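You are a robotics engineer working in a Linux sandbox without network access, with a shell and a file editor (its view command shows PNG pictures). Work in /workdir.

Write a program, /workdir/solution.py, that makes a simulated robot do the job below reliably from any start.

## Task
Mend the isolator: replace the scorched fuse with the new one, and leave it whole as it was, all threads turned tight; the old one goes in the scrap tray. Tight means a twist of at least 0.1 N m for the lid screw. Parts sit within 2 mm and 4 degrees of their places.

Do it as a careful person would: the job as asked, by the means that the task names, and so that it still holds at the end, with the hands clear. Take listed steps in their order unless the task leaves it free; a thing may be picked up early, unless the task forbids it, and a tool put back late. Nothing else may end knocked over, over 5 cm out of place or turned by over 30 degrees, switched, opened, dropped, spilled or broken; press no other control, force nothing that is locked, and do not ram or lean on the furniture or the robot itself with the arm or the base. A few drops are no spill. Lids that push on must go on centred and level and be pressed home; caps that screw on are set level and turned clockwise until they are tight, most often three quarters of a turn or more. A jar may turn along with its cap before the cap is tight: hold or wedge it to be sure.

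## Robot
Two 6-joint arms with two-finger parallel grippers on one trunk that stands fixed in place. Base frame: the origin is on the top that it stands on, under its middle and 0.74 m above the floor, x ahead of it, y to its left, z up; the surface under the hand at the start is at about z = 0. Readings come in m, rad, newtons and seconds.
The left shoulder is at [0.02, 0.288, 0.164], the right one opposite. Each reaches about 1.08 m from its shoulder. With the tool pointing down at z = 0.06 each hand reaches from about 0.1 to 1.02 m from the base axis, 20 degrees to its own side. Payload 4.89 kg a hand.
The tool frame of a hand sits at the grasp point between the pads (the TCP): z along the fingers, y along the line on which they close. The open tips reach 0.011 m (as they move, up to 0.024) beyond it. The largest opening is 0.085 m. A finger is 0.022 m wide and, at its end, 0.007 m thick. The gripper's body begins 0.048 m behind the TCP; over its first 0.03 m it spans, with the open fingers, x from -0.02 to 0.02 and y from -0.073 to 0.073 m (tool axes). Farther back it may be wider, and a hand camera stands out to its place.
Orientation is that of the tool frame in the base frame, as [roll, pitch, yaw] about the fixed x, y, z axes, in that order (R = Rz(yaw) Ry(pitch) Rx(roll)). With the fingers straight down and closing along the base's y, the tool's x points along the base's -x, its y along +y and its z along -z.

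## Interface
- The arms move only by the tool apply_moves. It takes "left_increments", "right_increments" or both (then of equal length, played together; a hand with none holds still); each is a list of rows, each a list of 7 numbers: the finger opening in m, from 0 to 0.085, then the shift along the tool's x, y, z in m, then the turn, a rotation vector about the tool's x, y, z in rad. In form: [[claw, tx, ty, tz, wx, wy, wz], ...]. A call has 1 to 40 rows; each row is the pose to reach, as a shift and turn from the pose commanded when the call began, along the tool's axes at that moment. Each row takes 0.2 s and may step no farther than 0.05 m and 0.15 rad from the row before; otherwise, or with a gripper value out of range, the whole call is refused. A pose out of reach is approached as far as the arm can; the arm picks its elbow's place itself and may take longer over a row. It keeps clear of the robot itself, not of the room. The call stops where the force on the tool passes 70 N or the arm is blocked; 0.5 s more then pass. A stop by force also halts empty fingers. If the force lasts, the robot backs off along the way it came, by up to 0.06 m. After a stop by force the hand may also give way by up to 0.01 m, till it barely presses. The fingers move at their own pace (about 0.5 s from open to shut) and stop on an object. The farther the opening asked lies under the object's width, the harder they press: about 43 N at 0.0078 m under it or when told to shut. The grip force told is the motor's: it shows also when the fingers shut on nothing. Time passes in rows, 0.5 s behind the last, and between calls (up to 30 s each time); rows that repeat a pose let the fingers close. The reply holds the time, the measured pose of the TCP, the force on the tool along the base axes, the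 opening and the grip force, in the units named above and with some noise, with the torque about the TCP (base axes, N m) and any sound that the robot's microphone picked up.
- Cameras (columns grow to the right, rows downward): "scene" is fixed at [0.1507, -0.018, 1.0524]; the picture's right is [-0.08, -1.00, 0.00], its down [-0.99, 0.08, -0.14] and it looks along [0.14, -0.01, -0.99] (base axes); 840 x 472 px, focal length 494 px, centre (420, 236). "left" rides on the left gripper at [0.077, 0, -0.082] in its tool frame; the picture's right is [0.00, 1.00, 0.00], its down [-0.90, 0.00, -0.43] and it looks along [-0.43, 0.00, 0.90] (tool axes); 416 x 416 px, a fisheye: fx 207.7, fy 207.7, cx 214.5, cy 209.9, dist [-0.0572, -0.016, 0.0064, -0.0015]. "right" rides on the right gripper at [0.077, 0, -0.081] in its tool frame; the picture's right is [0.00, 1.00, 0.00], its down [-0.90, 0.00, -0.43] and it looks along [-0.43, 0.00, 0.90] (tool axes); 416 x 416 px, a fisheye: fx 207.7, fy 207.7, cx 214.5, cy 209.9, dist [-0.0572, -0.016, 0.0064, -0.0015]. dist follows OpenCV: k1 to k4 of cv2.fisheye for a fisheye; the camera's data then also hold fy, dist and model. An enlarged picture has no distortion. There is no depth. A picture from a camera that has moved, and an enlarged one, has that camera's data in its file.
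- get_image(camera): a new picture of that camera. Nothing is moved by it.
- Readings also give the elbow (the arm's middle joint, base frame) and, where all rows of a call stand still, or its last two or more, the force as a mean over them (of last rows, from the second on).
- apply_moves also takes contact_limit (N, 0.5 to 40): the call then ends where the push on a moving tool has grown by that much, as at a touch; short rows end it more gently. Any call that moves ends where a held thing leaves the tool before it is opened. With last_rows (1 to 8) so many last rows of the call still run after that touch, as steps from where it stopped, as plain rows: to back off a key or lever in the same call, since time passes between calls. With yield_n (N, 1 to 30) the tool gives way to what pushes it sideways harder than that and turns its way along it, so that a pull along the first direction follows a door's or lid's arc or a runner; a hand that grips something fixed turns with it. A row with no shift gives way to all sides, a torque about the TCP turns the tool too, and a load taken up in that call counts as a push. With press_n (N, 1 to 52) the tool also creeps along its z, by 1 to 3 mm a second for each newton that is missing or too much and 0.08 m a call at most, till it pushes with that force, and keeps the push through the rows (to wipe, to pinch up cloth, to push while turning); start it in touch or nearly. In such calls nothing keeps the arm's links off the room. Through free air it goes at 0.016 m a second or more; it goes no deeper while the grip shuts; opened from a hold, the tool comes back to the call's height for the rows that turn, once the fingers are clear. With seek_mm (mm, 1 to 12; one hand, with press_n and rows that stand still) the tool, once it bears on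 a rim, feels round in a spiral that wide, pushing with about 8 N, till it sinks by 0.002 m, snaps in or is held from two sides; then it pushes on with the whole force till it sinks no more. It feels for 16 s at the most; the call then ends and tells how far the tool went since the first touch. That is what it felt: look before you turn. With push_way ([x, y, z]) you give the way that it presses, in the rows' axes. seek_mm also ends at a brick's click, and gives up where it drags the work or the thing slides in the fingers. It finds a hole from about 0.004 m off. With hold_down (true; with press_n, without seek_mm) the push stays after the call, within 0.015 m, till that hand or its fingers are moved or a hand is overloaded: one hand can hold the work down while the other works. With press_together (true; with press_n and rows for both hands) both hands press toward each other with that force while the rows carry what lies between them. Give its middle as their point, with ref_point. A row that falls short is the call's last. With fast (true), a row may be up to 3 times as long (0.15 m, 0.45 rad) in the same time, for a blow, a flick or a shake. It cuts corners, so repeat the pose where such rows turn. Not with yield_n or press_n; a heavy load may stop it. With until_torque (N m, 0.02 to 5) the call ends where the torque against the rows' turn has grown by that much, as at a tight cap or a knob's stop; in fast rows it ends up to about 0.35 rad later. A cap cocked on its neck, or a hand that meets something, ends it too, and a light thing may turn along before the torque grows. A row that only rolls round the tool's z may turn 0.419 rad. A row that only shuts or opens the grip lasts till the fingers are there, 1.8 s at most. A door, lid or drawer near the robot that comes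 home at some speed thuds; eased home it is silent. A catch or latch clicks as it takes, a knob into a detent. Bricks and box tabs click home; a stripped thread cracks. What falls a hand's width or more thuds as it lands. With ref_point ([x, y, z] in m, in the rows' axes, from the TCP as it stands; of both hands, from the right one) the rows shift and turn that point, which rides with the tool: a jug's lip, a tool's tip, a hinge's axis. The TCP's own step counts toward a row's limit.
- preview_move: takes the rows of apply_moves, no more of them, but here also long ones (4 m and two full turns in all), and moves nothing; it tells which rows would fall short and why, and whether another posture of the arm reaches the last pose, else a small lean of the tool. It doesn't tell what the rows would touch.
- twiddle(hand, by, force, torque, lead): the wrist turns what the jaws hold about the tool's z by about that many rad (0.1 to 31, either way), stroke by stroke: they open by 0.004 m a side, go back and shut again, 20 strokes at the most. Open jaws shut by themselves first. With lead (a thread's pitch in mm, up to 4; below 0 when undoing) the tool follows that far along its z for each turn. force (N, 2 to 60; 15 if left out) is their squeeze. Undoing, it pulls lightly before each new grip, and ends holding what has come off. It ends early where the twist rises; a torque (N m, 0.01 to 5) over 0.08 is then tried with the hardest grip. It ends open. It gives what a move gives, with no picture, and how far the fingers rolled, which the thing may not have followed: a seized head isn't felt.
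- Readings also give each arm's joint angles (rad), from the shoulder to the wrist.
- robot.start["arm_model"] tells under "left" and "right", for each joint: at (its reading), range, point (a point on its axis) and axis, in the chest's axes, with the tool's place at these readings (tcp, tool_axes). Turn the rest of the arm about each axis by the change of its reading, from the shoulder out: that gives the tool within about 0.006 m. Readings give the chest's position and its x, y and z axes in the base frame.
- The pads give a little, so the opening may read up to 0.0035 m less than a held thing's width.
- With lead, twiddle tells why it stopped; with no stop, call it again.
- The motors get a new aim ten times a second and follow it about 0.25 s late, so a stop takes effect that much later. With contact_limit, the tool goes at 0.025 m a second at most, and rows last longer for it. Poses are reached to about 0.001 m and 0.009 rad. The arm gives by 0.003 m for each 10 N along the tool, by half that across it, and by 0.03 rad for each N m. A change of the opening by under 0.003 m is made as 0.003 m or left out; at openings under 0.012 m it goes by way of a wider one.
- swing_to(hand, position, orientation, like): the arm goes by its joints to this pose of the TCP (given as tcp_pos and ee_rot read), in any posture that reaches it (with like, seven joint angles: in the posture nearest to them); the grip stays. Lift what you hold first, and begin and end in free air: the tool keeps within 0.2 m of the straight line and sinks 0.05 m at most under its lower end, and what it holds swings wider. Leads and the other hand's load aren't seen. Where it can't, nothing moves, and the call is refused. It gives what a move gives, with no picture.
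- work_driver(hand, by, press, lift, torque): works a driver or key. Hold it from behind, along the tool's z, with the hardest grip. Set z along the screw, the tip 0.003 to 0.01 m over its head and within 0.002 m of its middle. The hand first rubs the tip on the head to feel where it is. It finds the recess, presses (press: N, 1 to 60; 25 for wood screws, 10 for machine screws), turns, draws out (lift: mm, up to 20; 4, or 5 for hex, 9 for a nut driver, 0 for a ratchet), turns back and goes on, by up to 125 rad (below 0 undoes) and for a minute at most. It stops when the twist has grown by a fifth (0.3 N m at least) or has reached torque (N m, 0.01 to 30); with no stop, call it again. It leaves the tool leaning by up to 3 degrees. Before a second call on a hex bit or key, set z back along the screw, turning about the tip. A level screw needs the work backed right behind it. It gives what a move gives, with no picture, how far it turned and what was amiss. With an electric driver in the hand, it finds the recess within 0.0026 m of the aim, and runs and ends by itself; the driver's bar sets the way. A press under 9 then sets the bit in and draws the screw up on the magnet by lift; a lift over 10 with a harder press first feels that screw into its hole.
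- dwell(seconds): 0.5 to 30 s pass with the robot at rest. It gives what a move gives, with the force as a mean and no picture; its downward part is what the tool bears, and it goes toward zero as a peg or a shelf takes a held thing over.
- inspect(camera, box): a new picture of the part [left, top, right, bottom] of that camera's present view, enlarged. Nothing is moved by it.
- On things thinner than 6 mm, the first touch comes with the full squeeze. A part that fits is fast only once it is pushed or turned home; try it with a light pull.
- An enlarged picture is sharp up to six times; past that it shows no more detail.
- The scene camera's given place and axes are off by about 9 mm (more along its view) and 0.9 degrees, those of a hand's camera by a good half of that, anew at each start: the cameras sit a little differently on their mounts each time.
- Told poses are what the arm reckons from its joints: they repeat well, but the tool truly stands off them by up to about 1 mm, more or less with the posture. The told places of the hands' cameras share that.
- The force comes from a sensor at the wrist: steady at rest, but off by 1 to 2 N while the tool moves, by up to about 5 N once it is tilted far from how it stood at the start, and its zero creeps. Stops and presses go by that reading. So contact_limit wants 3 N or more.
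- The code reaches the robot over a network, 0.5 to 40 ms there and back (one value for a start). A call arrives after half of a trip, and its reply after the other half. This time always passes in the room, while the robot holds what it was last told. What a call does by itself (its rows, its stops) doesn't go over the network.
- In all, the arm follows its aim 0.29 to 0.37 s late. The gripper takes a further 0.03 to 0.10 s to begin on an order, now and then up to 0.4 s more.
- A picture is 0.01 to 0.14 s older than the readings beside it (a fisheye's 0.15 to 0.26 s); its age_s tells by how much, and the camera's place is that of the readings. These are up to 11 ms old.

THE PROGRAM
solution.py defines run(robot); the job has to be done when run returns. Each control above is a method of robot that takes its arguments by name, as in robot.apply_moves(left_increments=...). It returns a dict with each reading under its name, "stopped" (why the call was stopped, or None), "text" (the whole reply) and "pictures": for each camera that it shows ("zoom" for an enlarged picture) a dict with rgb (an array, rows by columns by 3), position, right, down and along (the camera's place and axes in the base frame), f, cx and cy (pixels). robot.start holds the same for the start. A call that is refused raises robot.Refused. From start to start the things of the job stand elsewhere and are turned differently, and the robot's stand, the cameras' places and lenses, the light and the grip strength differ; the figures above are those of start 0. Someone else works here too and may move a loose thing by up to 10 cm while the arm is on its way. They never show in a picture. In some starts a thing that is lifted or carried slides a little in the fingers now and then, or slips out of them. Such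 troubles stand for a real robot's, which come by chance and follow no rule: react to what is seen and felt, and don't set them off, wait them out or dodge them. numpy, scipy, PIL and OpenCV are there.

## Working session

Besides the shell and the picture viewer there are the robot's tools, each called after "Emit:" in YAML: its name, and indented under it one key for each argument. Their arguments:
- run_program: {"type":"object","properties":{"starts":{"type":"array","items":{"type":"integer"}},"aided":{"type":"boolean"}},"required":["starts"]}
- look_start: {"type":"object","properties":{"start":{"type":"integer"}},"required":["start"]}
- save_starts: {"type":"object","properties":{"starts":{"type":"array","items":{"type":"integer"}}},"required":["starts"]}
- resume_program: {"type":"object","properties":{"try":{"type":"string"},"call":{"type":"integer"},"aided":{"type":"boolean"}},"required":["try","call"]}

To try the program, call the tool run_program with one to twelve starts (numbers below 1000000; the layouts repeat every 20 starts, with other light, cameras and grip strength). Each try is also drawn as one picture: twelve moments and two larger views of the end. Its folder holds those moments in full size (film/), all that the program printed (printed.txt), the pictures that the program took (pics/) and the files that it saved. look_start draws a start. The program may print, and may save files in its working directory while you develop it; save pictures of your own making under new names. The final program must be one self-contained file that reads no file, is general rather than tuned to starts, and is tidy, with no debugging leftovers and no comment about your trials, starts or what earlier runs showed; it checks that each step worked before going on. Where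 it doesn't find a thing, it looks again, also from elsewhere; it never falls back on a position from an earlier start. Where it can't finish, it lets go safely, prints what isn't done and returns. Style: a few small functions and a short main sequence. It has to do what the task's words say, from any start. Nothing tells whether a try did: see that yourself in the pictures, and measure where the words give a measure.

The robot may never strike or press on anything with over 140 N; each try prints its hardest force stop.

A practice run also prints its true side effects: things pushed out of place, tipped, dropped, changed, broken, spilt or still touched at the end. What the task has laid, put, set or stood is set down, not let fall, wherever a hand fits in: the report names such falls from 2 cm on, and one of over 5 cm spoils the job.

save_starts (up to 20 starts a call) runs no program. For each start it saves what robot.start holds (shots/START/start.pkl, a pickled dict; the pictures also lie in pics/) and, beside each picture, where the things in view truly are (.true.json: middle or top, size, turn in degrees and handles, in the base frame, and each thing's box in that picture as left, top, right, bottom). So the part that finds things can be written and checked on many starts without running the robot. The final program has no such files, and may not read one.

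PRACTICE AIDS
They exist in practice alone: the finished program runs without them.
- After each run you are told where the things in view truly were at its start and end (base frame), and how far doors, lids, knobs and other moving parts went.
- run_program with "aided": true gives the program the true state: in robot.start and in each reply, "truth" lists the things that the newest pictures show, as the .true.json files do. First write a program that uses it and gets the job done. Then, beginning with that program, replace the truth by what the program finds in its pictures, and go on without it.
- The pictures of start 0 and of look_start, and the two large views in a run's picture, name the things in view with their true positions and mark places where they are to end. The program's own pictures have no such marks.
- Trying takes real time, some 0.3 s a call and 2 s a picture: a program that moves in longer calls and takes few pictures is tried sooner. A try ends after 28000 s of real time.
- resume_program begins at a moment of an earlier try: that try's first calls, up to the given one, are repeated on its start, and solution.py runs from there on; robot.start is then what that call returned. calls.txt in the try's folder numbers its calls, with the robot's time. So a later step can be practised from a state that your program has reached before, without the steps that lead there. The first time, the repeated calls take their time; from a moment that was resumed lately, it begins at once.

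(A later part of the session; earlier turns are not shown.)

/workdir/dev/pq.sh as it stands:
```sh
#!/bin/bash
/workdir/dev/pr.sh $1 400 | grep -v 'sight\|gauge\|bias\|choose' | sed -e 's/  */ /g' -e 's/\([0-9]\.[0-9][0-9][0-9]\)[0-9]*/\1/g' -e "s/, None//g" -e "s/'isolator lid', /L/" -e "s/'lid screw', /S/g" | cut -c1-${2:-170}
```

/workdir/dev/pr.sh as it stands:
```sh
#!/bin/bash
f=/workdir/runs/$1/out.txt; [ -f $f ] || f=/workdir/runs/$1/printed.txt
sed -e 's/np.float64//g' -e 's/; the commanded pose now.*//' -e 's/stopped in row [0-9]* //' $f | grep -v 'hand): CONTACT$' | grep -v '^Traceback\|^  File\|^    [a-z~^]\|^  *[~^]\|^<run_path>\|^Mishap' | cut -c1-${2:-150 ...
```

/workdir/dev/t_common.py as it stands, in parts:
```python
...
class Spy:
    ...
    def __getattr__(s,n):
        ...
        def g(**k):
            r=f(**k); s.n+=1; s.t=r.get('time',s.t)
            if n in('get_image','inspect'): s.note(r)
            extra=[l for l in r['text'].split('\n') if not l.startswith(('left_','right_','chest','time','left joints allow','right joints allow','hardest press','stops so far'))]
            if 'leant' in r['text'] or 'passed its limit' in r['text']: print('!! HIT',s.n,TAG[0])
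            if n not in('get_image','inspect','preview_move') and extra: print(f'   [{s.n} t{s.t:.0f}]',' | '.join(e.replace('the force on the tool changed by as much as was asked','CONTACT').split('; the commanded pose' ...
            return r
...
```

Emit:
run_program:
  starts: [405,417,410,411,402,413,400,403,407,409,414,406]
  aided: true

```text
start 405: the program ran to its end; ended at 731 s after 462 calls; force stops 0; side effects: none; picture: runs/056_start405/film.png
truly, at the start (base frame, m): isolator middle [0.353, -0.095, 0.026], turned -56.0 degrees; isolator lid middle [0.358, -0.092, 0.059], turned -56.0 degrees; new fuse middle [0.155, -0.167, 0.011], turned -105.0 degrees; lid screw middle [0.309, -0.019, 0.049], turned -56.0 degrees; lid screw middle [0.407, -0.165, 0.049], turned -56.0 degrees; orange service plug middle [0.385, -0.131, 0.057], turned -56.0 degrees; scrap top [0.32, 0.135, 0.004], turned -88.0 degrees; leaflet middle [0.624, -0.009, 0.133], turned -96.0 degrees; fuse rest middle [0.35, -0.305, 0.009], turned -87.0 degrees; tool block middle [0.326, -0.479, 0.035], turned -93.0 degrees; scrap tray middle [0.32, 0.135, 0.011], turned -88.0 degrees
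truly, at the end (base frame, m): isolator middle [0.352, -0.095, 0.026], turned -56.0 degrees; isolator lid middle [0.358, -0.091, 0.059], turned -56.0 degrees; new fuse middle [0.341, -0.067, 0.027], turned -56.0 degrees; lid screw middle [0.308, -0.019, 0.049], turned -166.0 degrees; lid screw middle [0.407, -0.165, 0.049], turned -171.0 degrees; orange service plug middle [0.385, -0.131, 0.057], turned -56.0 degrees; scorched fuse middle [0.32, 0.137, 0.015], turned -88.0 degrees; scrap top [0.32, 0.135, 0.004], turned -88.0 degrees; electric cross screwdriver middle [0.326, -0.477, 0.159], turned -92.0 degrees; way bar (green end pushed in: it drives in; red: o middle [0.321, -0.477, 0.109], slid to 0.005 (shut -0.005, open 0.005); fuse rest middle [0.35, -0.305, 0.009], turned -87.0 degrees; screw stand middle [0.265, -0.305, 0.009], turned -92.0 degrees; tool block middle [0.326, -0.479, 0.035], turned -93.0 degrees
truly, parts that move: way bar (green end pushed in: it drives in; red: o slides from -5 (shut) to 5 (open) mm: 5 at the start, -5 to 5 on the way, 5 at the end; electric cross screwdriver shaft turns from 0 (shut) to 360 (open) degrees: -0 at the start, -0 to 5066.3 on the way, 1842.7 at the end
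['== end 462 731'] ['pinch new fuse -0.0 0.036', 'choose 0.01 [ 0.3515 -0.0833  0.145 ]', 'DROP lid lower 0.085 -0.0114', 'mishap 281 460 something slipped out of the fingers'] == end 462 731

start 417: the program ran to its end; ended at 754 s after 467 calls; force stops 0; side effects: none; picture: runs/056_start417/film.png
truly, at the start (base frame, m): isolator middle [0.176, -0.079, 0.026], turned -102.0 degrees; isolator lid middle [0.183, -0.081, 0.059], turned -102.0 degrees; new fuse middle [0.497, -0.3, 0.011], turned -158.0 degrees; lid screw middle [0.2, 0.005, 0.049], turned -102.0 degrees; lid screw middle [0.165, -0.167, 0.049], turned -102.0 degrees; orange service plug middle [0.173, -0.128, 0.057], turned -102.0 degrees; scrap top [0.407, 0.022, 0.004], turned -176.0 degrees; electric cross screwdriver middle [0.351, -0.414, 0.159], turned -91.0 degrees; leaflet middle [0.665, 0.019, 0.133], turned -91.0 degrees; way bar (green end pushed in: it drives in; red: o middle [0.347, -0.413, 0.108], slid to 0.005 (shut -0.005, open 0.005); electric cross screwdriver shaft middle [0.352, -0.414, 0.055], turned to -0.0 degrees (shut 0.0, open 360.0); tool block middle [0.352, -0.414, 0.035], turned -91.0 degrees; scrap tray middle [0.407, 0.022, 0.011], turned -176.0 degrees; fuse rest middle [0.4, -0.255, 0.009], turned -87.0 degrees; screw stand middle [0.315, -0.255, 0.009], turned -92.0 degrees
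truly, at the end (base frame, m): isolator middle [0.176, -0.079, 0.026], turned -102.0 degrees; isolator lid middle [0.183, -0.08, 0.059], turned -102.0 degrees; new fuse middle [0.189, -0.051, 0.027], turned -102.0 degrees; lid screw middle [0.2, 0.005, 0.049], turned -154.0 degrees; lid screw middle [0.165, -0.167, 0.049], turned 48.0 degrees; orange service plug middle [0.173, -0.128, 0.057], turned -102.0 degrees; scorched fuse middle [0.408, 0.023, 0.015], turned -176.0 degrees; scrap top [0.407, 0.022, 0.004], turned -176.0 degrees; electric cross screwdriver middle [0.354, -0.411, 0.159], turned -92.0 degrees; way bar (green end pushed in: it drives in; red: o middle [0.348, -0.412, 0.109], slid to 0.005 (shut -0.005, open 0.005); electric cross screwdriver shaft middle [0.352, -0.413, 0.055], turned to 2148.8 degrees (shut 0.0, open 360.0); tool block middle [0.352, -0.413, 0.035], turned -91.0 degrees; fuse rest middle [0.4, -0.255, 0.009], turned -87.0 degrees; screw stand middle [0.315, -0.255, 0.009], turned -92.0 degrees
truly, parts that move: way bar (green end pushed in: it drives in; red: o slides from -5 (shut) to 5 (open) mm: 5 at the start, -5 to 5 on the way, 5 at the end; electric cross screwdriver shaft turns from 0 (shut) to 360 (open) degrees: -0 at the start, -0 to 5396.7 on the way, 2148.8 at the end
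['== end 467 754'] ['choose 0.01 [ 0.1846 -0.0705  0.145 ]', 'choose 0.01 [ 0.1848 -0.0705  0.145 ]', 'choose 0.01 [ 0.1845 -0.0703  0.145 ]', 'DROP lid lower 0.085 -0.0059', 'mishap 299 488 something slipped out of the fingers'] == end 467 754

start 410: the program ran to its end; ended at 662 s after 417 calls; force stops 0; side effects: none; picture: runs/056_start410/film.png
truly, at the start (base frame, m): isolator middle [0.231, -0.092, 0.026], turned -71.0 degrees; isolator lid middle [0.237, -0.09, 0.059], turned -71.0 degrees; new fuse middle [0.446, -0.255, 0.011], turned -97.0 degrees; lid screw middle [0.208, -0.007, 0.049], turned -71.0 degrees; lid screw middle [0.266, -0.173, 0.049], turned -71.0 degrees; orange service plug middle [0.253, -0.135, 0.057], turned -71.0 degrees; scrap top [0.32, 0.135, 0.004], turned -88.0 degrees; leaflet middle [0.652, -0.007, 0.133], turned -87.0 degrees; electric cross screwdriver middle [0.238, -0.466, 0.159], turned -109.0 degrees; fuse rest middle [0.35, -0.305, 0.009], turned -87.0 degrees; way bar (green end pushed in: it drives in; red: o middle [0.234, -0.464, 0.108], slid to 0.005 (shut -0.005, open 0.005); screw stand middle [0.265, -0.305, 0.009], turned -92.0 degrees; electric cross screwdriver shaft middle [0.239, -0.466, 0.055], turned to -0.0 degrees (shut 0.0, open 360.0); scrap tray middle [0.32, 0.135, 0.011], turned -88.0 degrees; tool block middle [0.239, -0.466, 0.035], turned -109.0 degrees
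truly, at the end (base frame, m): isolator middle [0.231, -0.093, 0.026], turned -71.0 degrees; isolator lid middle [0.237, -0.09, 0.059], turned -71.0 degrees; new fuse middle [0.227, -0.063, 0.027], turned -71.0 degrees; lid screw middle [0.208, -0.007, 0.049], turned 122.0 degrees; lid screw middle [0.266, -0.174, 0.049], turned 157.0 degrees; orange service plug middle [0.253, -0.136, 0.057], turned -71.0 degrees; scorched fuse middle [0.32, 0.137, 0.015], turned -88.0 degrees; scrap top [0.32, 0.135, 0.004], turned -88.0 degrees; electric cross screwdriver middle [0.241, -0.463, 0.159], turned -108.0 degrees; way bar (green end pushed in: it drives in; red: o middle [0.235, -0.462, 0.109], slid to 0.005 (shut -0.005, open 0.005); fuse rest middle [0.35, -0.305, 0.009], turned -87.0 degrees; screw stand middle [0.265, -0.305, 0.009], turned -92.0 degrees; tool block middle [0.239, -0.465, 0.035], turned -108.0 degrees
truly, parts that move: way bar (green end pushed in: it drives in; red: o slides from -5 (shut) to 5 (open) mm: 5 at the start, -5 to 5 on the way, 5 at the end; electric cross screwdriver shaft turns from 0 (shut) to 360 (open) degrees: -0 at the start, -0 to 6097.9 on the way, 2892.5 at the end
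['== end 417 662'] ['choose 0.01 [ 0.2337 -0.0818  0.145 ]', 'choose 0.01 [ 0.2344 -0.081   0.145 ]'] == end 417 662

start 411: the program ran to its end; ended at 760 s after 445 calls; force stops 0; side effects: none; picture: runs/056_start411/film.png
truly, at the start (base frame, m): isolator middle [0.238, -0.105, 0.026], turned -59.0 degrees; isolator lid middle [0.244, -0.102, 0.059], turned -59.0 degrees; new fuse middle [0.448, -0.35, 0.011], turned 66.0 degrees; lid screw middle [0.199, -0.026, 0.049], turned -59.0 degrees; lid screw middle [0.288, -0.177, 0.049], turned -59.0 degrees; orange service plug middle [0.268, -0.143, 0.057], turned -59.0 degrees; scrap top [0.32, 0.135, 0.004], turned -88.0 degrees; leaflet middle [0.629, -0.151, 0.133], turned -99.0 degrees; electric cross screwdriver middle [0.27, -0.485, 0.159], turned -91.0 degrees; scrap tray middle [0.32, 0.135, 0.011], turned -88.0 degrees; way bar (green end pushed in: it drives in; red: o middle [0.266, -0.485, 0.108], slid to 0.005 (shut -0.005, open 0.005)
truly, at the end (base frame, m): isolator middle [0.238, -0.105, 0.026], turned -60.0 degrees; isolator lid middle [0.244, -0.102, 0.059], turned -60.0 degrees; new fuse middle [0.228, -0.076, 0.027], turned 120.0 degrees; lid screw middle [0.199, -0.026, 0.049], turned -159.0 degrees; lid screw middle [0.288, -0.178, 0.049], turned -51.0 degrees; orange service plug middle [0.268, -0.143, 0.057], turned -60.0 degrees; scorched fuse middle [0.32, 0.136, 0.015], turned -88.0 degrees; scrap top [0.32, 0.135, 0.004], turned -88.0 degrees; electric cross screwdriver middle [0.273, -0.485, 0.159], turned -91.0 degrees; way bar (green end pushed in: it drives in; red: o middle [0.267, -0.485, 0.109], slid to 0.005 (shut -0.005, open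 0.005); fuse rest middle [0.35, -0.305, 0.009], turned -87.0 degrees; electric cross screwdriver shaft middle [0.271, -0.485, 0.055], turned to 2729.4 degrees (shut 0.0, open 360.0); screw stand middle [0.265, -0.305, 0.009], turned -92.0 degrees; tool block middle [0.271, -0.485, 0.035], turned -91.0 degrees; leaflet middle [0.629, -0.151, 0.133], turned -99.0 degrees
truly, parts that move: way bar (green end pushed in: it drives in; red: o slides from -5 (shut) to 5 (open) mm: 5 at the start, -5 to 5 on the way, 5 at the end; electric cross screwdriver shaft turns from 0 (shut) to 360 (open) degrees: -0 at the start, -0 to 5914.2 on the way, 2729.4 at the end
['== end 445 760'] ['DROP lid carry 3 0.0041', 'mishap 151 256 something slipped out of the fingers', 'choose 0.01 [ 0.2391 -0.094   0.145 ]', 'choose 0.01 [ 0.2389 -0.0941  0.145 ]'] == end 445 760

start 402: the program ran to its end; ended at 838 s after 506 calls; force stops 0; side effects: none; picture: runs/056_start402/film.png
truly, at the start (base frame, m): isolator middle [0.216, -0.123, 0.026], turned -88.0 degrees; isolator lid middle [0.222, -0.123, 0.059], turned -88.0 degrees; new fuse middle [0.354, -0.157, 0.011], turned 90.0 degrees; lid screw middle [0.219, -0.035, 0.049], turned -88.0 degrees; lid screw middle [0.226, -0.211, 0.049], turned -88.0 degrees; orange service plug middle [0.224, -0.171, 0.057], turned -88.0 degrees; scrap top [0.32, 0.135, 0.004], turned -88.0 degrees; leaflet middle [0.541, -0.096, 0.133], turned -102.0 degrees; electric cross screwdriver middle [0.327, -0.441, 0.159], turned -98.0 degrees; way bar (green end pushed in: it drives in; red: o middle [0.323, -0.44, 0.108], slid to 0.005 (shut -0.005, open 0.005); electric cross screwdriver shaft middle [0.328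, -0.441, 0.055], turned to -0.0 degrees (shut 0.0, open 360.0); tool block middle [0.328, -0.441, 0.035], turned -98.0 degrees; fuse rest middle [0.35, -0.305, 0.009], turned -87.0 degrees; scrap tray middle [0.32, 0.135, 0.011], turned -88.0 degrees
truly, at the end (base frame, m): isolator middle [0.216, -0.123, 0.026], turned -88.0 degrees; isolator lid middle [0.223, -0.123, 0.059], turned -88.0 degrees; new fuse middle [0.221, -0.093, 0.027], turned 92.0 degrees; lid screw middle [0.219, -0.035, 0.049], turned 74.0 degrees; lid screw middle [0.226, -0.211, 0.049], turned -132.0 degrees; orange service plug middle [0.224, -0.171, 0.057], turned -88.0 degrees; scorched fuse middle [0.318, 0.135, 0.015], turned -88.0 degrees; scrap top [0.32, 0.135, 0.004], turned -88.0 degrees; electric cross screwdriver middle [0.33, -0.442, 0.159], turned -98.0 degrees; way bar (green end pushed in: it drives in; red: o middle [0.324, -0.441, 0.109], slid to 0.005 (shut -0.005, open 0.005); electric cross screwdriver shaft middle [0.328, -0.442, 0.055], turned to -4054.6 degrees (shut 0.0, open 360.0); tool block middle [0.328, -0.442, 0.035], turned -98.0 degrees; fuse rest middle [0.35, -0.305, 0.009], turned -87.0 degrees; screw stand middle [0.265, -0.305, 0.009], turned -92.0 degrees; leaflet middle [0.541, -0.096, 0.133], turned -102.0 degrees
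truly, parts that move: way bar (green end pushed in: it drives in; red: o slides from -5 (shut) to 5 (open) mm: 5 at the start, -5 to 5 on the way, 5 at the end; electric cross screwdriver shaft turns from 0 (shut) to 360 (open) degrees: -0 at the start, -4054.6 to 5658.4 on the way, -4054.6 at the end
['== end 506 838'] ['mishap 188 330 something slipped out of the fingers', 'mishap 254 444 the new fuse could not be gripped', 'mishap 269 473 the new fuse could not be gripped', 'choose 0.01 [ 0.222  -0.1144  0.145 ]', 'choose 0.01 [ 0.2222 -0.1141  0.145 ]'] == end 506 838

start 413: the program ran to its end; ended at 779 s after 492 calls; force stops 0; side effects: none; picture: runs/056_start413/film.png
truly, at the start (base frame, m): isolator middle [0.182, -0.08, 0.026], turned -93.0 degrees; isolator lid middle [0.189, -0.08, 0.059], turned -93.0 degrees; new fuse middle [0.314, -0.2, 0.011], turned -4.0 degrees; lid screw middle [0.194, 0.008, 0.049], turned -93.0 degrees; lid screw middle [0.183, -0.168, 0.049], turned -93.0 degrees; orange service plug middle [0.186, -0.128, 0.057], turned -93.0 degrees; scrap top [0.32, 0.135, 0.004], turned -88.0 degrees; electric cross screwdriver middle [0.375, -0.461, 0.159], turned -52.0 degrees; way bar (green end pushed in: it drives in; red: o middle [0.372, -0.464, 0.108], slid to 0.005 (shut -0.005, open 0.005); electric cross screwdriver shaft middle [0.376, -0.461, 0.055], turned to -0.0 degrees (shut 0.0, open 360.0); leaflet middle [0.641, -0.149, 0.133], turned -88.0 degrees; tool block middle [0.376, -0.46, 0.035], turned -52.0 degrees; fuse rest middle [0.35, -0.305, 0.009], turned -87.0 degrees; scrap tray middle [0.32, 0.135, 0.011], turned -88.0 degrees; return tags bin middle [0.695, 0.41, 0.04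], turned -88.0 degrees; screw stand middle [0.265, -0.305, 0.009], turned -92.0 degrees
truly, at the end (base frame, m): isolator middle [0.182, -0.08, 0.026], turned -93.0 degrees; isolator lid middle [0.188, -0.08, 0.059], turned -94.0 degrees; new fuse middle [0.19, -0.05, 0.027], turned 87.0 degrees; lid screw middle [0.194, 0.008, 0.049], turned -172.0 degrees; lid screw middle [0.183, -0.168, 0.049], turned -174.0 degrees; orange service plug middle [0.186, -0.128, 0.057], turned -94.0 degrees; scorched fuse middle [0.32, 0.137, 0.015], turned -88.0 degrees; scrap top [0.32, 0.135, 0.004], turned -88.0 degrees; electric cross screwdriver middle [0.377, -0.462, 0.159], turned -52.0 degrees; way bar (green end pushed in: it drives in; red: o middle [0.373, -0.465, 0.109], slid to 0.005 (shut -0.005, open 0.005); electric cross screwdriver shaft middle [0.376, -0.462, 0.055], turned to 2449.0 degrees (shut 0.0, open 360.0); fuse rest middle [0.35, -0.305, 0.009], turned -87.0 degrees; tool block middle [0.376, -0.462, 0.035], turned -52.0 degrees; screw stand middle [0.265, -0.305, 0.009], turned -92.0 degrees; leaflet middle [0.641, -0.149, 0.133], turned -88.0 degrees
truly, parts that move: way bar (green end pushed in: it drives in; red: o slides from -5 (shut) to 5 (open) mm: 5 at the start, -5 to 5 on the way, 5 at the end; electric cross screwdriver shaft turns from 0 (shut) to 360 (open) degrees: -0 at the start, -0 to 5591.8 on the way, 2449 at the end
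['== end 492 779'] ['choose 0.01 [ 0.189  -0.0711  0.145 ]', 'choose 0.01 [ 0.1888 -0.0711  0.145 ]', 'choose 0.01 [ 0.1889 -0.0702  0.145 ]'] == end 492 779

start 400: the program ran to its end; ended at 655 s after 412 calls; force stops 0; side effects: none; picture: runs/056_start400/film.png
truly, at the start (base frame, m): isolator middle [0.219, -0.066, 0.026], turned -84.0 degrees; isolator lid middle [0.225, -0.065, 0.059], turned -84.0 degrees; new fuse middle [0.46, -0.15, 0.011], turned -80.0 degrees; lid screw middle [0.216, 0.023, 0.049], turned -84.0 degrees; lid screw middle [0.235, -0.152, 0.049], turned -84.0 degrees; orange service plug middle [0.231, -0.113, 0.057], turned -84.0 degrees; scrap top [0.37, 0.185, 0.004], turned -88.0 degrees; electric cross screwdriver middle [0.434, -0.406, 0.159], turned -72.0 degrees; way bar (green end pushed in: it drives in; red: o middle [0.43, -0.407, 0.108], slid to 0.005 (shut -0.005, open 0.005); tool block middle [0.435, -0.405, 0.035], turned -72.0 degrees; fuse rest middle [0.4, -0.255, 0.009], turned -87.0 degrees; leaflet middle [0.692, -0.159, 0.133], turned -90.0 degrees; screw stand middle [0.315, -0.255, 0.009], turned -92.0 degrees; scrap tray middle [0.37, 0.185, 0.011], turned -88.0 degrees; return tags bin middle [0.745, 0.46, 0.04], turned -88.0 degrees
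truly, at the end (base frame, m): isolator middle [0.219, -0.066, 0.026], turned -84.0 degrees; isolator lid middle [0.225, -0.065, 0.059], turned -84.0 degrees; new fuse middle [0.222, -0.035, 0.027], turned -84.0 degrees; lid screw middle [0.216, 0.022, 0.049], turned 150.0 degrees; lid screw middle [0.235, -0.153, 0.049], turned 72.0 degrees; orange service plug middle [0.23, -0.113, 0.057], turned -84.0 degrees; scorched fuse middle [0.37, 0.186, 0.015], turned -88.0 degrees; scrap top [0.37, 0.185, 0.004], turned -88.0 degrees; electric cross screwdriver middle [0.438, -0.405, 0.159], turned -72.0 degrees; way bar (green end pushed in: it drives in; red: o middle [0.431, -0.407, 0.109], slid to 0.005 (shut -0.005, open 0.005); tool block middle [0.434, -0.405, 0.035], turned -72.0 degrees; fuse rest middle [0.4, -0.255, 0.009], turned -87.0 degrees; screw stand middle [0.315, -0.255, 0.009], turned -92.0 degrees; leaflet middle [0.692, -0.159, 0.133], turned -90.0 degrees
truly, parts that move: way bar (green end pushed in: it drives in; red: o slides from -5 (shut) to 5 (open) mm: 5 at the start, -5 to 5 on the way, 5 at the end; electric cross screwdriver shaft turns from 0 (shut) to 360 (open) degrees: -0 at the start, -0 to 6385.6 on the way, 3219.3 at the end
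['== end 412 655'] ['short [ 2.1584 -0.2899 -2.1   ]', 'DROP lid lift 0.09 -0.007', 'mishap 146 236 something slipped out of the fingers'] == end 412 655

start 403: the program ran to its end; ended at 675 s after 406 calls; force stops 0; side effects: none; picture: runs/056_start403/film.png
truly, at the start (base frame, m): isolator middle [0.307, -0.067, 0.026], turned -79.0 degrees; isolator lid middle [0.314, -0.066, 0.059], turned -79.0 degrees; new fuse middle [0.447, -0.357, 0.011], turned 90.0 degrees; lid screw middle [0.298, 0.021, 0.049], turned -79.0 degrees; lid screw middle [0.33, -0.152, 0.049], turned -79.0 degrees; orange service plug middle [0.323, -0.113, 0.057], turned -79.0 degrees; scrap top [0.37, 0.185, 0.004], turned -88.0 degrees; leaflet middle [0.663, 0.014, 0.133], turned -93.0 degrees; fuse rest middle [0.4, -0.255, 0.009], turned -87.0 degrees; scrap tray middle [0.37, 0.185, 0.011], turned -88.0 degrees; electric cross screwdriver middle [0.29, -0.429, 0.159], turned -119.0 degrees; screw stand middle [0.315, -0.255, 0.009], turned -92.0 degrees; way bar (green end pushed in: it drives in; red: o middle [0.286, -0.427, 0.108], slid to 0.005 (shut -0.005, open 0.005); electric cross screwdriver shaft middle [0.291, -0.429, 0.055], turned to -0.0 degrees (shut 0.0, open 360.0); tool block middle [0.291, -0.429, 0.035], turned -119.0 degrees
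truly, at the end (base frame, m): isolator middle [0.307, -0.067, 0.026], turned -79.0 degrees; isolator lid middle [0.314, -0.066, 0.059], turned -80.0 degrees; new fuse middle [0.308, -0.037, 0.027], turned 101.0 degrees; lid screw middle [0.298, 0.021, 0.049], turned 57.0 degrees; lid screw middle [0.33, -0.152, 0.049], turned -121.0 degrees; orange service plug middle [0.323, -0.113, 0.057], turned -80.0 degrees; scorched fuse middle [0.369, 0.187, 0.015], turned -88.0 degrees; scrap top [0.37, 0.185, 0.004], turned -88.0 degrees; electric cross screwdriver middle [0.29, -0.431, 0.159], turned -119.0 degrees; way bar (green end pushed in: it drives in; red: o middle [0.286, -0.428, 0.109], slid to 0.005 (shut -0.005, open 0.005); tool block middle [0.291, -0.429, 0.035], turned -119.0 degrees; fuse rest middle [0.4, -0.255, 0.009], turned -87.0 degrees; screw stand middle [0.315, -0.255, 0.009], turned -92.0 degrees
truly, parts that move: way bar (green end pushed in: it drives in; red: o slides from -5 (shut) to 5 (open) mm: 5 at the start, -5 to 5 on the way, 5 at the end; electric cross screwdriver shaft turns from 0 (shut) to 360 (open) degrees: -0 at the start, -0 to 6155 on the way, 3065.3 at the end
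['== end 406 675'] ['choose 0.01 [ 0.3116 -0.0567  0.145 ]', 'choose 0.01 [ 0.3117 -0.0568  0.145 ]'] == end 406 675

start 407: the program ran to its end; ended at 641 s after 395 calls; force stops 0; side effects: none; picture: runs/056_start407/film.png
truly, at the start (base frame, m): isolator middle [0.308, -0.137, 0.026], turned -19.0 degrees; isolator lid middle [0.31, -0.13, 0.059], turned -19.0 degrees; new fuse middle [0.412, -0.443, 0.011], turned -136.0 degrees; lid screw middle [0.227, -0.101, 0.049], turned -19.0 degrees; lid screw middle [0.393, -0.159, 0.049], turned -19.0 degrees; orange service plug middle [0.355, -0.146, 0.057], turned -19.0 degrees; scrap top [0.37, 0.135, 0.004], turned -88.0 degrees; electric cross screwdriver middle [0.307, -0.442, 0.159], turned -73.0 degrees; way bar (green end pushed in: it drives in; red: o middle [0.302, -0.444, 0.108], slid to 0.005 (shut -0.005, open 0.005); leaflet middle [0.655, -0.123, 0.133], turned -91.0 degrees; electric cross screwdriver shaft middle [0.307, -0.442, 0.055], turned to -0.0 degrees (shut 0.0, open 360.0); tool block middle [0.308, -0.442, 0.035], turned -73.0 degrees; fuse rest middle [0.4, -0.305, 0.009], turned -87.0 degrees; screw stand middle [0.315, -0.305, 0.009], turned -92.0 degrees; scrap tray middle [0.37, 0.135, 0.011], turned -88.0 degrees
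truly, at the end (base frame, m): isolator middle [0.308, -0.137, 0.026], turned -19.0 degrees; isolator lid middle [0.31, -0.131, 0.059], turned -19.0 degrees; new fuse middle [0.281, -0.121, 0.027], turned -19.0 degrees; lid screw middle [0.227, -0.102, 0.049], turned 99.0 degrees; lid screw middle [0.393, -0.159, 0.049], turned -97.0 degrees; orange service plug middle [0.355, -0.146, 0.057], turned -19.0 degrees; scorched fuse middle [0.37, 0.137, 0.015], turned -88.0 degrees; scrap top [0.37, 0.135, 0.004], turned -88.0 degrees; electric cross screwdriver middle [0.307, -0.439, 0.159], turned -73.0 degrees; way bar (green end pushed in: it drives in; red: o middle [0.303, -0.442, 0.109], slid to 0.005 (shut -0.005, open 0.005); electric cross screwdriver shaft middle [0.307, -0.442, 0.055], turned to 2492.3 degrees (shut 0.0, open 360.0); fuse rest middle [0.4, -0.305, 0.009], turned -87.0 degrees; tool block middle [0.307, -0.442, 0.035], turned -73.0 degrees; screw stand middle [0.315, -0.305, 0.009], turned -92.0 degrees; leaflet middle [0.655, -0.123, 0.133], turned -91.0 degrees
truly, parts that move: way bar (green end pushed in: it drives in; red: o slides from -5 (shut) to 5 (open) mm: 5 at the start, -5 to 5 on the way, 5 at the end; electric cross screwdriver shaft turns from 0 (shut) to 360 (open) degrees: -0 at the start, -0 to 5659.3 on the way, 2492.3 at the end
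['== end 395 641'] ['choose 0.006 [ 0.275  -0.1142  0.098 ]', 'choose 0.01 [ 0.3011 -0.127   0.145 ]', 'choose 0.01 [ 0.3001 -0.1271  0.145 ]', 'choose 0.01 [ 0.301  -0.1273  0.145 ]'] == end 395 641

start 409: the program ran to its end; ended at 685 s after 415 calls; force stops 0; side effects: none; picture: runs/056_start409/film.png
truly, at the start (base frame, m): isolator middle [0.311, -0.123, 0.026], turned -91.0 degrees; isolator lid middle [0.318, -0.123, 0.059], turned -91.0 degrees; new fuse middle [0.436, -0.213, 0.011], turned 161.0 degrees; lid screw middle [0.32, -0.035, 0.049], turned -91.0 degrees; lid screw middle [0.316, -0.211, 0.049], turned -91.0 degrees; orange service plug middle [0.317, -0.171, 0.057], turned -91.0 degrees; scrap top [0.32, 0.135, 0.004], turned -88.0 degrees; leaflet middle [0.646, -0.176, 0.133], turned -94.0 degrees; scrap tray middle [0.32, 0.135, 0.011], turned -88.0 degrees; fuse rest middle [0.35, -0.305, 0.009], turned -87.0 degrees; electric cross screwdriver middle [0.211, -0.493, 0.159], turned -115.0 degrees; screw stand middle [0.265, -0.305, 0.009], turned -92.0 degrees; return tags bin middle [0.695, 0.41, 0.04], turned -88.0 degrees; way bar (green end pushed in: it drives in; red: o middle [0.207, -0.491, 0.108], slid to 0.005 (shut -0.005, open 0.005); electric cross screwdriver shaft middle [0.211, -0.494, 0.055], turned to -0.0 degrees (shut 0.0, open 360.0); tool block middle [0.212, -0.494, 0.035], turned -115.0 degrees
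truly, at the end (base frame, m): isolator middle [0.311, -0.123, 0.026], turned -91.0 degrees; isolator lid middle [0.318, -0.123, 0.059], turned -91.0 degrees; new fuse middle [0.318, -0.093, 0.027], turned -91.0 degrees; lid screw middle [0.32, -0.035, 0.049], turned 125.0 degrees; lid screw middle [0.315, -0.211, 0.049], turned -104.0 degrees; orange service plug middle [0.316, -0.171, 0.057], turned -91.0 degrees; scorched fuse middle [0.32, 0.136, 0.015], turned -88.0 degrees; scrap top [0.32, 0.135, 0.004], turned -88.0 degrees; electric cross screwdriver middle [0.209, -0.495, 0.159], turned -116.0 degrees; way bar (green end pushed in: it drives in; red: o middle [0.205, -0.491, 0.109], slid to 0.005 (shut -0.005, open 0.005); fuse rest middle [0.35, -0.305, 0.009], turned -87.0 degrees; screw stand middle [0.265, -0.305, 0.009], turned -92.0 degrees; leaflet middle [0.646, -0.176, 0.133], turned -94.0 degrees; tool block middle [0.211, -0.492, 0.035], turned -115.0 degrees
truly, parts that move: way bar (green end pushed in: it drives in; red: o slides from -5 (shut) to 5 (open) mm: 5 at the start, -5 to 5 on the way, 5 at the end; electric cross screwdriver shaft turns from 0 (shut) to 360 (open) degrees: -0 at the start, -0 to 6674.5 on the way, 3493.4 at the end
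['== end 415 685'] ['choose 0.01 [ 0.3172 -0.114   0.145 ]', 'OFFSET'] == end 415 685

start 414: the program ran to its end; ended at 623 s after 381 calls; force stops 0; side effects: none; picture: runs/056_start414/film.png
truly, at the start (base frame, m): isolator middle [0.313, -0.091, 0.026], turned -88.0 degrees; isolator lid middle [0.319, -0.09, 0.059], turned -88.0 degrees; lid screw middle [0.317, -0.002, 0.049], turned -88.0 degrees; lid screw middle [0.321, -0.178, 0.049], turned -88.0 degrees; orange service plug middle [0.32, -0.138, 0.057], turned -88.0 degrees; scrap top [0.32, 0.135, 0.004], turned -88.0 degrees; leaflet middle [0.527, -0.136, 0.133], turned -94.0 degrees; scrap tray middle [0.32, 0.135, 0.011], turned -88.0 degrees; return tags bin middle [0.695, 0.41, 0.04], turned -88.0 degrees; fuse rest middle [0.35, -0.305, 0.009], turned -87.0 degrees
truly, at the end (base frame, m): isolator middle [0.313, -0.091, 0.026], turned -88.0 degrees; isolator lid middle [0.32, -0.091, 0.059], turned -88.0 degrees; lid screw middle [0.317, -0.002, 0.049], turned 9.0 degrees; lid screw middle [0.321, -0.178, 0.049], turned 122.0 degrees; orange service plug middle [0.32, -0.138, 0.057], turned -88.0 degrees; scorched fuse middle [0.321, 0.137, 0.015], turned -88.0 degrees; scrap top [0.32, 0.135, 0.004], turned -88.0 degrees; electric cross screwdriver middle [0.251, -0.468, 0.159], turned -84.0 degrees; leaflet middle [0.527, -0.136, 0.133], turned -94.0 degrees; fuse rest middle [0.35, -0.305, 0.009], turned -87.0 degrees; screw stand middle [0.265, -0.305, 0.009], turned -92.0 degrees; tool block middle [0.249, -0.467, 0.035], turned -84.0 degrees
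truly, parts that move: way bar (green end pushed in: it drives in; red: o slides from -5 (shut) to 5 (open) mm: 5 at the start, -5 to 5 on the way, 5 at the end; electric cross screwdriver shaft turns from 0 (shut) to 360 (open) degrees: -0 at the start, -0 to 5967.9 on the way, 2851.5 at the end
['== end 381 623'] ['choose 0.01 [ 0.3198 -0.0812  0.145 ]', 'choose 0.01 [ 0.3199 -0.0807  0.145 ]', 'choose 0.01 [ 0.3203 -0.0801  0.145 ]'] == end 381 623

start 406: the program ran to its end; ended at 773 s after 467 calls; force stops 0; side effects: none; picture: runs/056_start406/film.png
truly, at the start (base frame, m): isolator middle [0.153, -0.144, 0.026], turned -102.0 degrees; isolator lid middle [0.16, -0.145, 0.059], turned -102.0 degrees; new fuse middle [0.385, -0.212, 0.011], turned -149.0 degrees; lid screw middle [0.179, -0.059, 0.049], turned -102.0 degrees; orange service plug middle [0.149, -0.192, 0.057], turned -102.0 degrees; scrap top [0.27, 0.085, 0.004], turned -88.0 degrees; electric cross screwdriver middle [0.31, -0.48, 0.159], turned -72.0 degrees; way bar (green end pushed in: it drives in; red: o middle [0.306, -0.481, 0.108], slid to 0.005 (shut -0.005, open 0.005); leaflet middle [0.594, -0.16, 0.133], turned -91.0 degrees; electric cross screwdriver shaft middle [0.311, -0.48, 0.055], turned to -0.0 degrees (shut 0.0, open 360.0); tool block middle [0.311, -0.48, 0.035], turned -72.0 degrees; fuse rest middle [0.3, -0.355, 0.009], turned -87.0 degrees; screw stand middle [0.215, -0.355, 0.009], turned -92.0 degrees; scrap tray middle [0.27, 0.085, 0.011], turned -88.0 degrees
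truly, at the end (base frame, m): isolator middle [0.153, -0.145, 0.026], turned -103.0 degrees; isolator lid middle [0.159, -0.146, 0.059], turned -103.0 degrees; new fuse middle [0.166, -0.116, 0.027], turned -103.0 degrees; lid screw middle [0.179, -0.06, 0.049], turned 53.0 degrees; lid screw middle [0.14, -0.232, 0.049], turned -117.0 degrees; orange service plug middle [0.149, -0.193, 0.057], turned -103.0 degrees; scorched fuse middle [0.27, 0.085, 0.015], turned -88.0 degrees; scrap top [0.27, 0.084, 0.004], turned -88.0 degrees; electric cross screwdriver middle [0.31, -0.479, 0.159], turned -72.0 degrees; way bar (green end pushed in: it drives in; red: o middle [0.306, -0.482, 0.108], slid to 0.005 (shut -0.005, open 0.005); electric cross screwdriver shaft middle [0.311, -0.481, 0.055], turned to 2932.3 degrees (shut 0.0, open 360.0); fuse rest middle [0.3, -0.355, 0.009], turned -87.0 degrees; tool block middle [0.311, -0.481, 0.035], turned -72.0 degrees; leaflet middle [0.594, -0.16, 0.133], turned -91.0 degrees; screw stand middle [0.215, -0.355, 0.009], turned -92.0 degrees; return tags bin middle [0.645, 0.36, 0.04], turned -88.0 degrees
truly, parts that move: way bar (green end pushed in: it drives in; red: o slides from -5 (shut) to 5 (open) mm: 5 at the start, -5 to 5 on the way, 5 at the end; electric cross screwdriver shaft turns from 0 (shut) to 360 (open) degrees: -0 at the start, -0 to 6083.2 on the way, 2932.3 at the end
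['== end 467 773'] ['mishap 169 278 something slipped out of the fingers', 'choose -0.012 [ 0.1782 -0.0558  0.078 ]', 'mishap 193 332 there is no room for the arm', 'choose 0.01 [ 0.1618 -0.1363  0.145 ]'] == end 467 773
```

```bash
cd /workdir/dev && ./pq.sh 056_start402 140 | awk '/mishap 188/,/== put the guard/' | head -50; ./pr.sh 056_start402 120| awk '/== press the new/,/mishap 254/' | head -14; echo; ./pq.sh 056_start406 140 | awk '/mishap 169/,/== put the scorched/' | head -30;
```

```text
!! mishap 188 330 something slipped out of the fingers
 [189 t332] head pan, tilt: [-0.155, 1.159]
 [190 t333] head pan, tilt: [-0.155, 1.159]
 [191 t334] head pan, tilt: [-0.155, 1.159]
 [192 t338] head pan, tilt: [-0.155, 1.159]
 [194 t342] head pan, tilt: [-0.155, 1.159]
 [196 t346] head pan, tilt: [-0.155, 1.159]
 fallen scorched fuse 0.04 0.61 [ 0.222 -0.092 0.018 ] [-88.601 5.324]
 T [('new fuse', [0.354, -0.157, 0.011], 90.0, 0), ('scorched fus', [0.221, -0.093, 0.027], -88.0, 0), ('fuse rest', [0.35, -0.305, 0.009], 
 [198 t353] head pan, tilt: [-0.155, 1.159]
 [199 t355] head pan, tilt: [-0.155, 1.159]
 [200 t356] head pan, tilt: [-0.155, 1.159]
 [201 t357] head pan, tilt: [-0.155, 1.159]
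 [202 t358] head pan, tilt: [-0.155, 1.159]
 [203 t359] head pan, tilt: [-0.155, 1.159]
 [204 t362] head pan, tilt: [-0.155, 1.159]
 [205 t364] head pan, tilt: [-0.155, 1.159]
grasp [205 t364] r p[ 0.219 -0.094 0.043] F[-2.3 0.6 0.8] M[-0.14 -0.06 0.05] gap 0.021
 [206 t366] head pan, tilt: [-0.155, 1.159]
 [207 t368] head pan, tilt: [-0.155, 1.159]
 [208 t371] head pan, tilt: [-0.155, 1.159]
 [210 t375] head pan, tilt: [-0.155, 1.159]
 [211 t376] head pan, tilt: [-0.155, 1.159]
 [212 t377] head pan, tilt: [-0.155, 1.159]
 [213 t378] head pan, tilt: [-0.155, 1.159]
 [214 t379] head pan, tilt: [-0.155, 1.159]
 settled [ 0.547 -0.096 13.642]
 touched [0.414 0.413 0.142] [-0.3 0.7 1.5]
 [216 t383] head pan, tilt: [-0.155, 1.159]
 [217 t384] head pan, tilt: [-0.155, 1.159]
 [218 t386] head pan, tilt: [-0.155, 1.159]
 [220 t387] head pan, tilt: [-0.155, 1.159]
 [221 t388] head pan, tilt: [-0.155, 1.159]
 [222 t390] head pan, tilt: [-0.155, 1.159]
 [223 t391] head pan, tilt: [-0.155, 1.159]
 [224 t394] head pan, tilt: [-0.155, 1.159]
 [225 t395] head pan, tilt: [-0.155, 1.159]
grasp [225 t395] r p[0.212 0.110 0.026] F[-0.3 0.8 1.5] M[-0.12 -0.04 0.04] gap 0.021
 [227 t398] head pan, tilt: [-0.155, 1.159]
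 [228 t399] head pan, tilt: [-0.155, 1.159]
 [229 t402] head pan, tilt: [-0.155, 1.159]
 [231 t403] head pan, tilt: [-0.155, 1.159]
 [233 t407] head pan, tilt: [-0.155, 1.159]
 [234 t408] head pan, tilt: [-0.155, 1.159]
 [235 t409] head pan, tilt: [-0.155, 1.159]
 [236 t410] head pan, tilt: [-0.155, 1.159]
 [237 t411] head pan, tilt: [-0.155, 1.159]
 settled [-0.212 0.116 13.999]
 touched [-0.054 -0.581 -0.100] [-0.3 1. 1.5]
 [239 t416] head pan, tilt: [-0.155, 1.159]
== press the new fuse in 240 417
   [241 t420] head pan, tilt: [-0.155, 1.159]
   sight isolator [-0.2943 -0.5697] [0.05 0.85 0.89]
   [243 t424] head pan, tilt: [-0.155, 1.159]
   sight new fuse [1.403  2.1946] [1.51 0.99 0.88]
   [245 t428] head pan, tilt: [-0.155, 1.159]
   sight new fuse [-0.656  -0.3242] [0.45 0.82 0.88]
   [247 t432] head pan, tilt: [-0.155, 1.159]
   sight new fuse [0.4468 0.3746] [-0.43  0.99  0.9 ]
   [249 t436] head pan, tilt: [-0.155, 1.159]
   sight new fuse [-0.3605 -0.3009] [0.6  0.81 0.91]
   [251 t440] head pan, tilt: [-0.155, 1.159]
   sight new fuse [0.224  0.5036] [-0.62  0.99  0.91]
   [253 t444] head pan, tilt: [-0.155, 1.159]

!! mishap 169 278 something slipped out of the fingers
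 fallen guard 0.04 0.9 [ 0.262 -0.002 0.017] [-160.692 20.981]
 T [('yellow fuse ', [0.264, -0.004, 0.025], -158.0, 18)]
 fallen guard 0.04 0.95 [ 0.262 -0.002 0.017] [-159.768 20.577]
 T [('yellow fuse ', [0.264, -0.004, 0.025], -158.0, 18)]
grasp [192 t331] r p[ 0.267 -0.010 0.042] F[0.4 0.7 2.5] M[-0.05 -0.08 0.03] gap 0.044
!! mishap 193 332 there is no room for the arm
 fallen guard 0.04 0.95 [ 0.262 -0.002 0.017] [-158.924 21.191]
 T [('yellow fuse ', [0.264, -0.004, 0.025], -157.0, 21)]
grasp [207 t366] r p[ 0.268 -0.010 0.042] F[-0.6 -0.4 5.2] M[-0.16 0.04 0.04] gap 0.044
 settled [ 0.088 -0.048 14.243]
 touched [0.138 0.377 1.243] [ 0.4 -0.9 1. ]
== put the scorched fuse in the scrap tray 218 386
```

```bash
cd /workdir/dev && for r in ../runs/056_*; do echo -n "$(basename $r): "; awk '/== put the lid back/,/== tighten/' $r/out.txt | grep -E 'touched|pressed|OFFS|mishap|weight' | sed -e 's/  */ /g' -e 's/\([0-9]\.[0-9]\)[0-9]*/\1/g' -e 's/\] \[.*/]/' | tr '\n' ' ' | cut -c1-220; echo; done; ./pq.sh 056_start402 100 | awk '/== tighten/,/== press the plug/' | head -50
```

```text
056_start400:  weight 2.0  touched [-0.2 0.2 2.8]  pressed [-0.1 0.7 0.1] 

056_start402:  weight 1.6  touched [-0.1 -0.3 0.7]  pressed [-0.1 -0.1 0.2] 

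056_start403:  weight 1.9  touched [ 0.2 0.4 -0.1]  pressed [ 0.2 0.1 -0.2] 

056_start405:  weight 1.7 !! mishap 281 460 something slipped out of the fingers  weight 1.8  touched [ 0.2 0.1 -0.0]  weight 2.2  touched [-0.1 0.3 0.1]  pressed [0.0 0.3 0.1] 

056_start406:  weight 1.7  touched [0.0 1.3 5.7]  pressed [-0.1 0.6 2.3]  pressed [ 0.0 -0.1 -0.2] 

056_start407:  weight 2.2  touched [ 0.6 -0.1 1.0]  pressed [ 0.7 -0.3 0.0] 

056_start409:  weight 1.3 !! OFFSET  touched [-0.5 0.8 0.1]  pressed [-0.5 0.7 -0.3] 

056_start410:  weight 3.0  touched [0.1 0.4 0.5]  pressed [-0.0 0.8 0.3] 

056_start411:  weight 2.9  touched [ 0.6 -0.0 3.1]  pressed [-0.0 -0.0 2.2]  pressed [0.5 0.5 2.0]  pressed [-0.2 0.1 -0.2] 

056_start413:  weight 1.9  touched [-0.2 0.0 2.2]  pressed [0.2 0.4 0.5] 

056_start414:  weight 2.2  touched [-0.1 0.4 0.4 ]  pressed [-0.0 0.6 -0.0] 

056_start417:  weight 2.0 !! mishap 299 488 something slipped out of the fingers  weight 2.2  touched [0.2 0.4 0.8]  weight 2.7  touched [0.4 0.3 0.5]  pressed [0.1 0.6 0.0] 

== tighten the lid screws 374 641
 [375 t644] head pan, tilt: [-0.155, 1.159]
 [377 t646] head pan, tilt: [-0.155, 1.159]
 [378 t650] head pan, tilt: [-0.155, 1.159]
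 [379 t652] head pan, tilt: [-0.155, 1.159]
 [380 t653] head pan, tilt: [-0.155, 1.159]
grasp [380 t653] r p[ 0.329 -0.441 0.200] F[-1.9 0.2 3.6] M[-0.07 -0.22 0.05] gap 0.042
 [382 t656] head pan, tilt: [-0.155, 1.159]
 [383 t657] head pan, tilt: [-0.155, 1.159]
 [384 t662] head pan, tilt: [-0.155, 1.159]
 [385 t665] head pan, tilt: [-0.155, 1.159]
 [387 t666] head pan, tilt: [-0.155, 1.159]
 [388 t671] head pan, tilt: [-0.155, 1.159]
 [389 t672] head pan, tilt: [-0.155, 1.159]
 [390 t673] head pan, tilt: [-0.155, 1.159]
 [391 t677] head pan, tilt: [-0.155, 1.159]
 [392 t680] head pan, tilt: [-0.155, 1.159] | heard: click
bar [392 t680] l p[ 0.322 -0.096 0.234] F[-0.6 -1.2 -2.3] M[-0.23 -0.09 -0.17] gap 0.085
 [393 t681] head pan, tilt: [-0.155, 1.159]
 [394 t683] head pan, tilt: [-0.155, 1.159]
 [395 t688] head pan, tilt: [-0.155, 1.159]
 [396 t689] head pan, tilt: [-0.155, 1.159]
 [397 t692] head pan, tilt: [-0.155, 1.159]
 [400 t693] head pan, tilt: [-0.155, 1.159]
 tip touch [-0.021 -0.722 0.620]
 [402 t696] head pan, tilt: [-0.155, 1.159]
 tip [ 2.057 -0.487 0.010] 0.74
 [405 t698] head pan, tilt: [-0.155, 1.159]
 [406 t698] head pan, tilt: [-0.155, 1.159]
 touch [0.398 0.845 6.097]
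 [408 t701] head pan, tilt: [-0.155, 1.159]
 run [-0.377 0.256 5.191] [-2.1 0. 5.6] [-0.14 0.01 0.02]
 [409 t703] head pan, tilt: [-0.155, 1.159]
 run [-0.139 0.550 3.994] [-2. 0.1 4.5] [-0.08 -0.06 0.02]
 [410 t704] head pan, tilt: [-0.155, 1.159]
 run [-0.139 0.550 3.394] [-1.8 -0.3 6.1] [-0.13 0.14 0.03]
 [411 t705] head pan, tilt: [-0.155, 1.159]
 run [-0.039 0.450 2.394] [-2.7 -0.1 6. ] [-0.19 0.09 0.01]
 [412 t706] head pan, tilt: [-0.155, 1.159]
 run [0.304 1.009 0.798] [-3.6 -1.7 11.8] [-0.41 0.67 0.11]
 [413 t708] head pan, tilt: [-0.155, 1.159] | heard: click
 run [0.564 0.777 0.796] [-1.7 -0.5 8.4] [-0.14 0.01 0.46]
 [414 t709] head pan, tilt: [-0.155, 1.159]
 [415 t710] head pan, tilt: [-0.155, 1.159]
 [416 t711] head pan, tilt: [-0.155, 1.159]
 [417 t714] head pan, tilt: [-0.155, 1.159]
 [420 t715] head pan, tilt: [-0.155, 1.159]
 tip touch [ 0.592 -0.097 -0.203]
 [422 t718] head pan, tilt: [-0.155, 1.159]
 tip [-1.922 -0.148 -0.000] 0.82
```

```bash
cd /workdir/dev && sed -i "s/'hardest press','stops so far'/'hardest press','stops so far','head pan'/" t_common.py; ./pr.sh 056_start402 110 | grep -v 'head pan.*\]$' | sed -e 's/  */ /g' -e 's/\([0-9]\.[0-9][0-9]\)[0-9]*/\1/g' | awk '/== tighten/,/== press the plug/' | tail -n +21 | head -48; grep -l 'head pan' ../runs/*/out.txt | tr '\n' ' '; ./pr.sh 056_start405 | grep -B6 -A6 'pinch new'
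```

```text
 sight lid [0.38 0.29] [-0.02 0.75 0.83]
 gauge screwdriver [ 0.94 0.84 0.81 0.82 -0.04 0.59] [-0. 0. -0.]
 tip touch [ 0.59 -0.09 -0.20]
 tip [-1.92 -0.14 -0.00] 0.82
 sight lid [-0.01 -0.03] [-0.01 0.76 0.81]
 touch [-0.38 -6.36 12.13]
 run [ 1.42 -6.07 7.58] [-0.4 -3.6 -0.7] [-0.73 -0.27 0.01]
 run [-3.57 2.24 6.36 ] [-3.5 -1.9 4.5] [-0.47 0.43 -0.03]
 run [7.06 9.90 6.08] [3.6 2. 4.8] [ 0.1 -1.06 0.04]
 run [ 3.30 13.02 5.12] [1.3 4.4 5.5] [ 0.55 -0.69 0.01]
 run [-4.65 5.95 4.08] [-3.7 0.4 8.1] [-0.11 0.52 -0.02]
 run [-4.25 11.61 4.33 ] [-4.6 2.7 7.9] [ 0.56 0.58 -0.06]
 run [-4.1 11.65 4.32] [-3.8 2.9 9.9] [ 0.35 0.39 -0.06]
 run [-4.09 11.51 4.33] [-3.6 3.2 9.7] [ 0.27 0.5 -0.03]
 run [-3.99 11.51 4.33] [-3.4 2.8 9.7] [ 0.24 0.38 -0.06]
 run [-3.07 12.16 4.31] [-3.5 4. 8.9] [ 0.33 0.14 -0.06]
 run [-3.17 12.26 4.31] [-2.7 3.2 9.8] [ 0.45 0.43 -0.05]
 run [-2.87 12.06 4.31] [-2.9 3.2 11.6] [ 0.33 0.34 -0.06]
 run [-2.87 11.96 4.31] [-2.5 3.8 8.7] [ 0.48 0.35 -0.04]
 run [-3.04 11.96 4.31] [-3. 4.4 8.3] [ 0.57 0.36 -0.06]
 run [-2.84 11.93 4.31] [-2.2 4. 10.3] [ 0.3 0.33 -0.05]
 sight lid [ 0.10 -0.04] [0.02 0.76 0.82]
 gauge screwdriver [0.07 0.02 0.82 0.8 0.77 0.59] [9.9 1.7 2.8]
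 tip touch [0.05 0.50 0.38 ]
 tip [-0.39 0.65 0.00] 0.82
 sight lid [-0.12 -0.05] [-0.01 0.77 0.82]
 touch [0.78 0.20 5.89]
 run [-0.87 0.24 3.50] [-2. 0.3 4.9] [-0.05 0.21 -0.01]
 run [-1.04 -0.16 2.89] [-1.9 0.1 5.9] [-0.09 0.22 0. ]
 run [-1.00 0.26 1.89] [-2.5 0.3 5.9] [-0.17 0.18 -0.01]
 run [-0.74 0.78 0.80] [-1.2 0. 8.6] [-0.15 -0.02 0.77]
 [461 t759] head pan, tilt: [-0.15, 1.15] | heard: click
 sight tool block [ 0.48 -0.78] [-0. 0.66 0.96]
 gauge screwdriver [0.25 0.84 0.82 0.8 0.01 0.59] [0.8 3. 0.2]
 tip touch [-0.13 0.44 -0.01]
 tip [-0.61 -1.80 0.00] 0.73
 sight tool block [-0.33 0.11] [-0.03 0.66 0.96]
 stow [-0.15 -1.18 7.09] [-1. 1.4 -2.7]
== press the plug home 479 785
../runs/056_start402/out.txt    settled [ 0.2135  0.0393 14.1039]
   touched [ 0.6135  0.6393 -0.3961] [0.4 0.9 0.8]
== press the new fuse in 198 320
   sight isolator [-1.2213  0.6802] [0.18 0.59 0.87]
   sight new fuse [0.403  2.2481] [-0.42  0.98  0.94]
grasp        [210 t341] r p[ 0.1563 -0.1601  0.0287] F[-0.4  0.8  0.4] M[-0.08 -0.07  0.04] gap 0.0
!! pinch new fuse -0.0 0.036
   sight new fuse [ 4.2386 -2.5601] [-9.23  0.1   0.03]
   spot new fuse (array([ 0.2042, -0.0925,  0.    ]), (52.5)) 0.8771219844113218
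   sight new fuse [-0.1392 -2.6745] [3.01 0.83 0.93]
grasp        [223 t360] r p[ 0.204  -0.0952  0.0263] F[0.  0.5 0.8] M[-0.04 -0.02  0.03] gap 0.0216
   bias new fuse [ 0.2089  0.04   -0.1584] 0.86
   gauge new fuse [0.59 0.52 0.31 0.11 0.05 0.04] [-0. -0. -0.]
```

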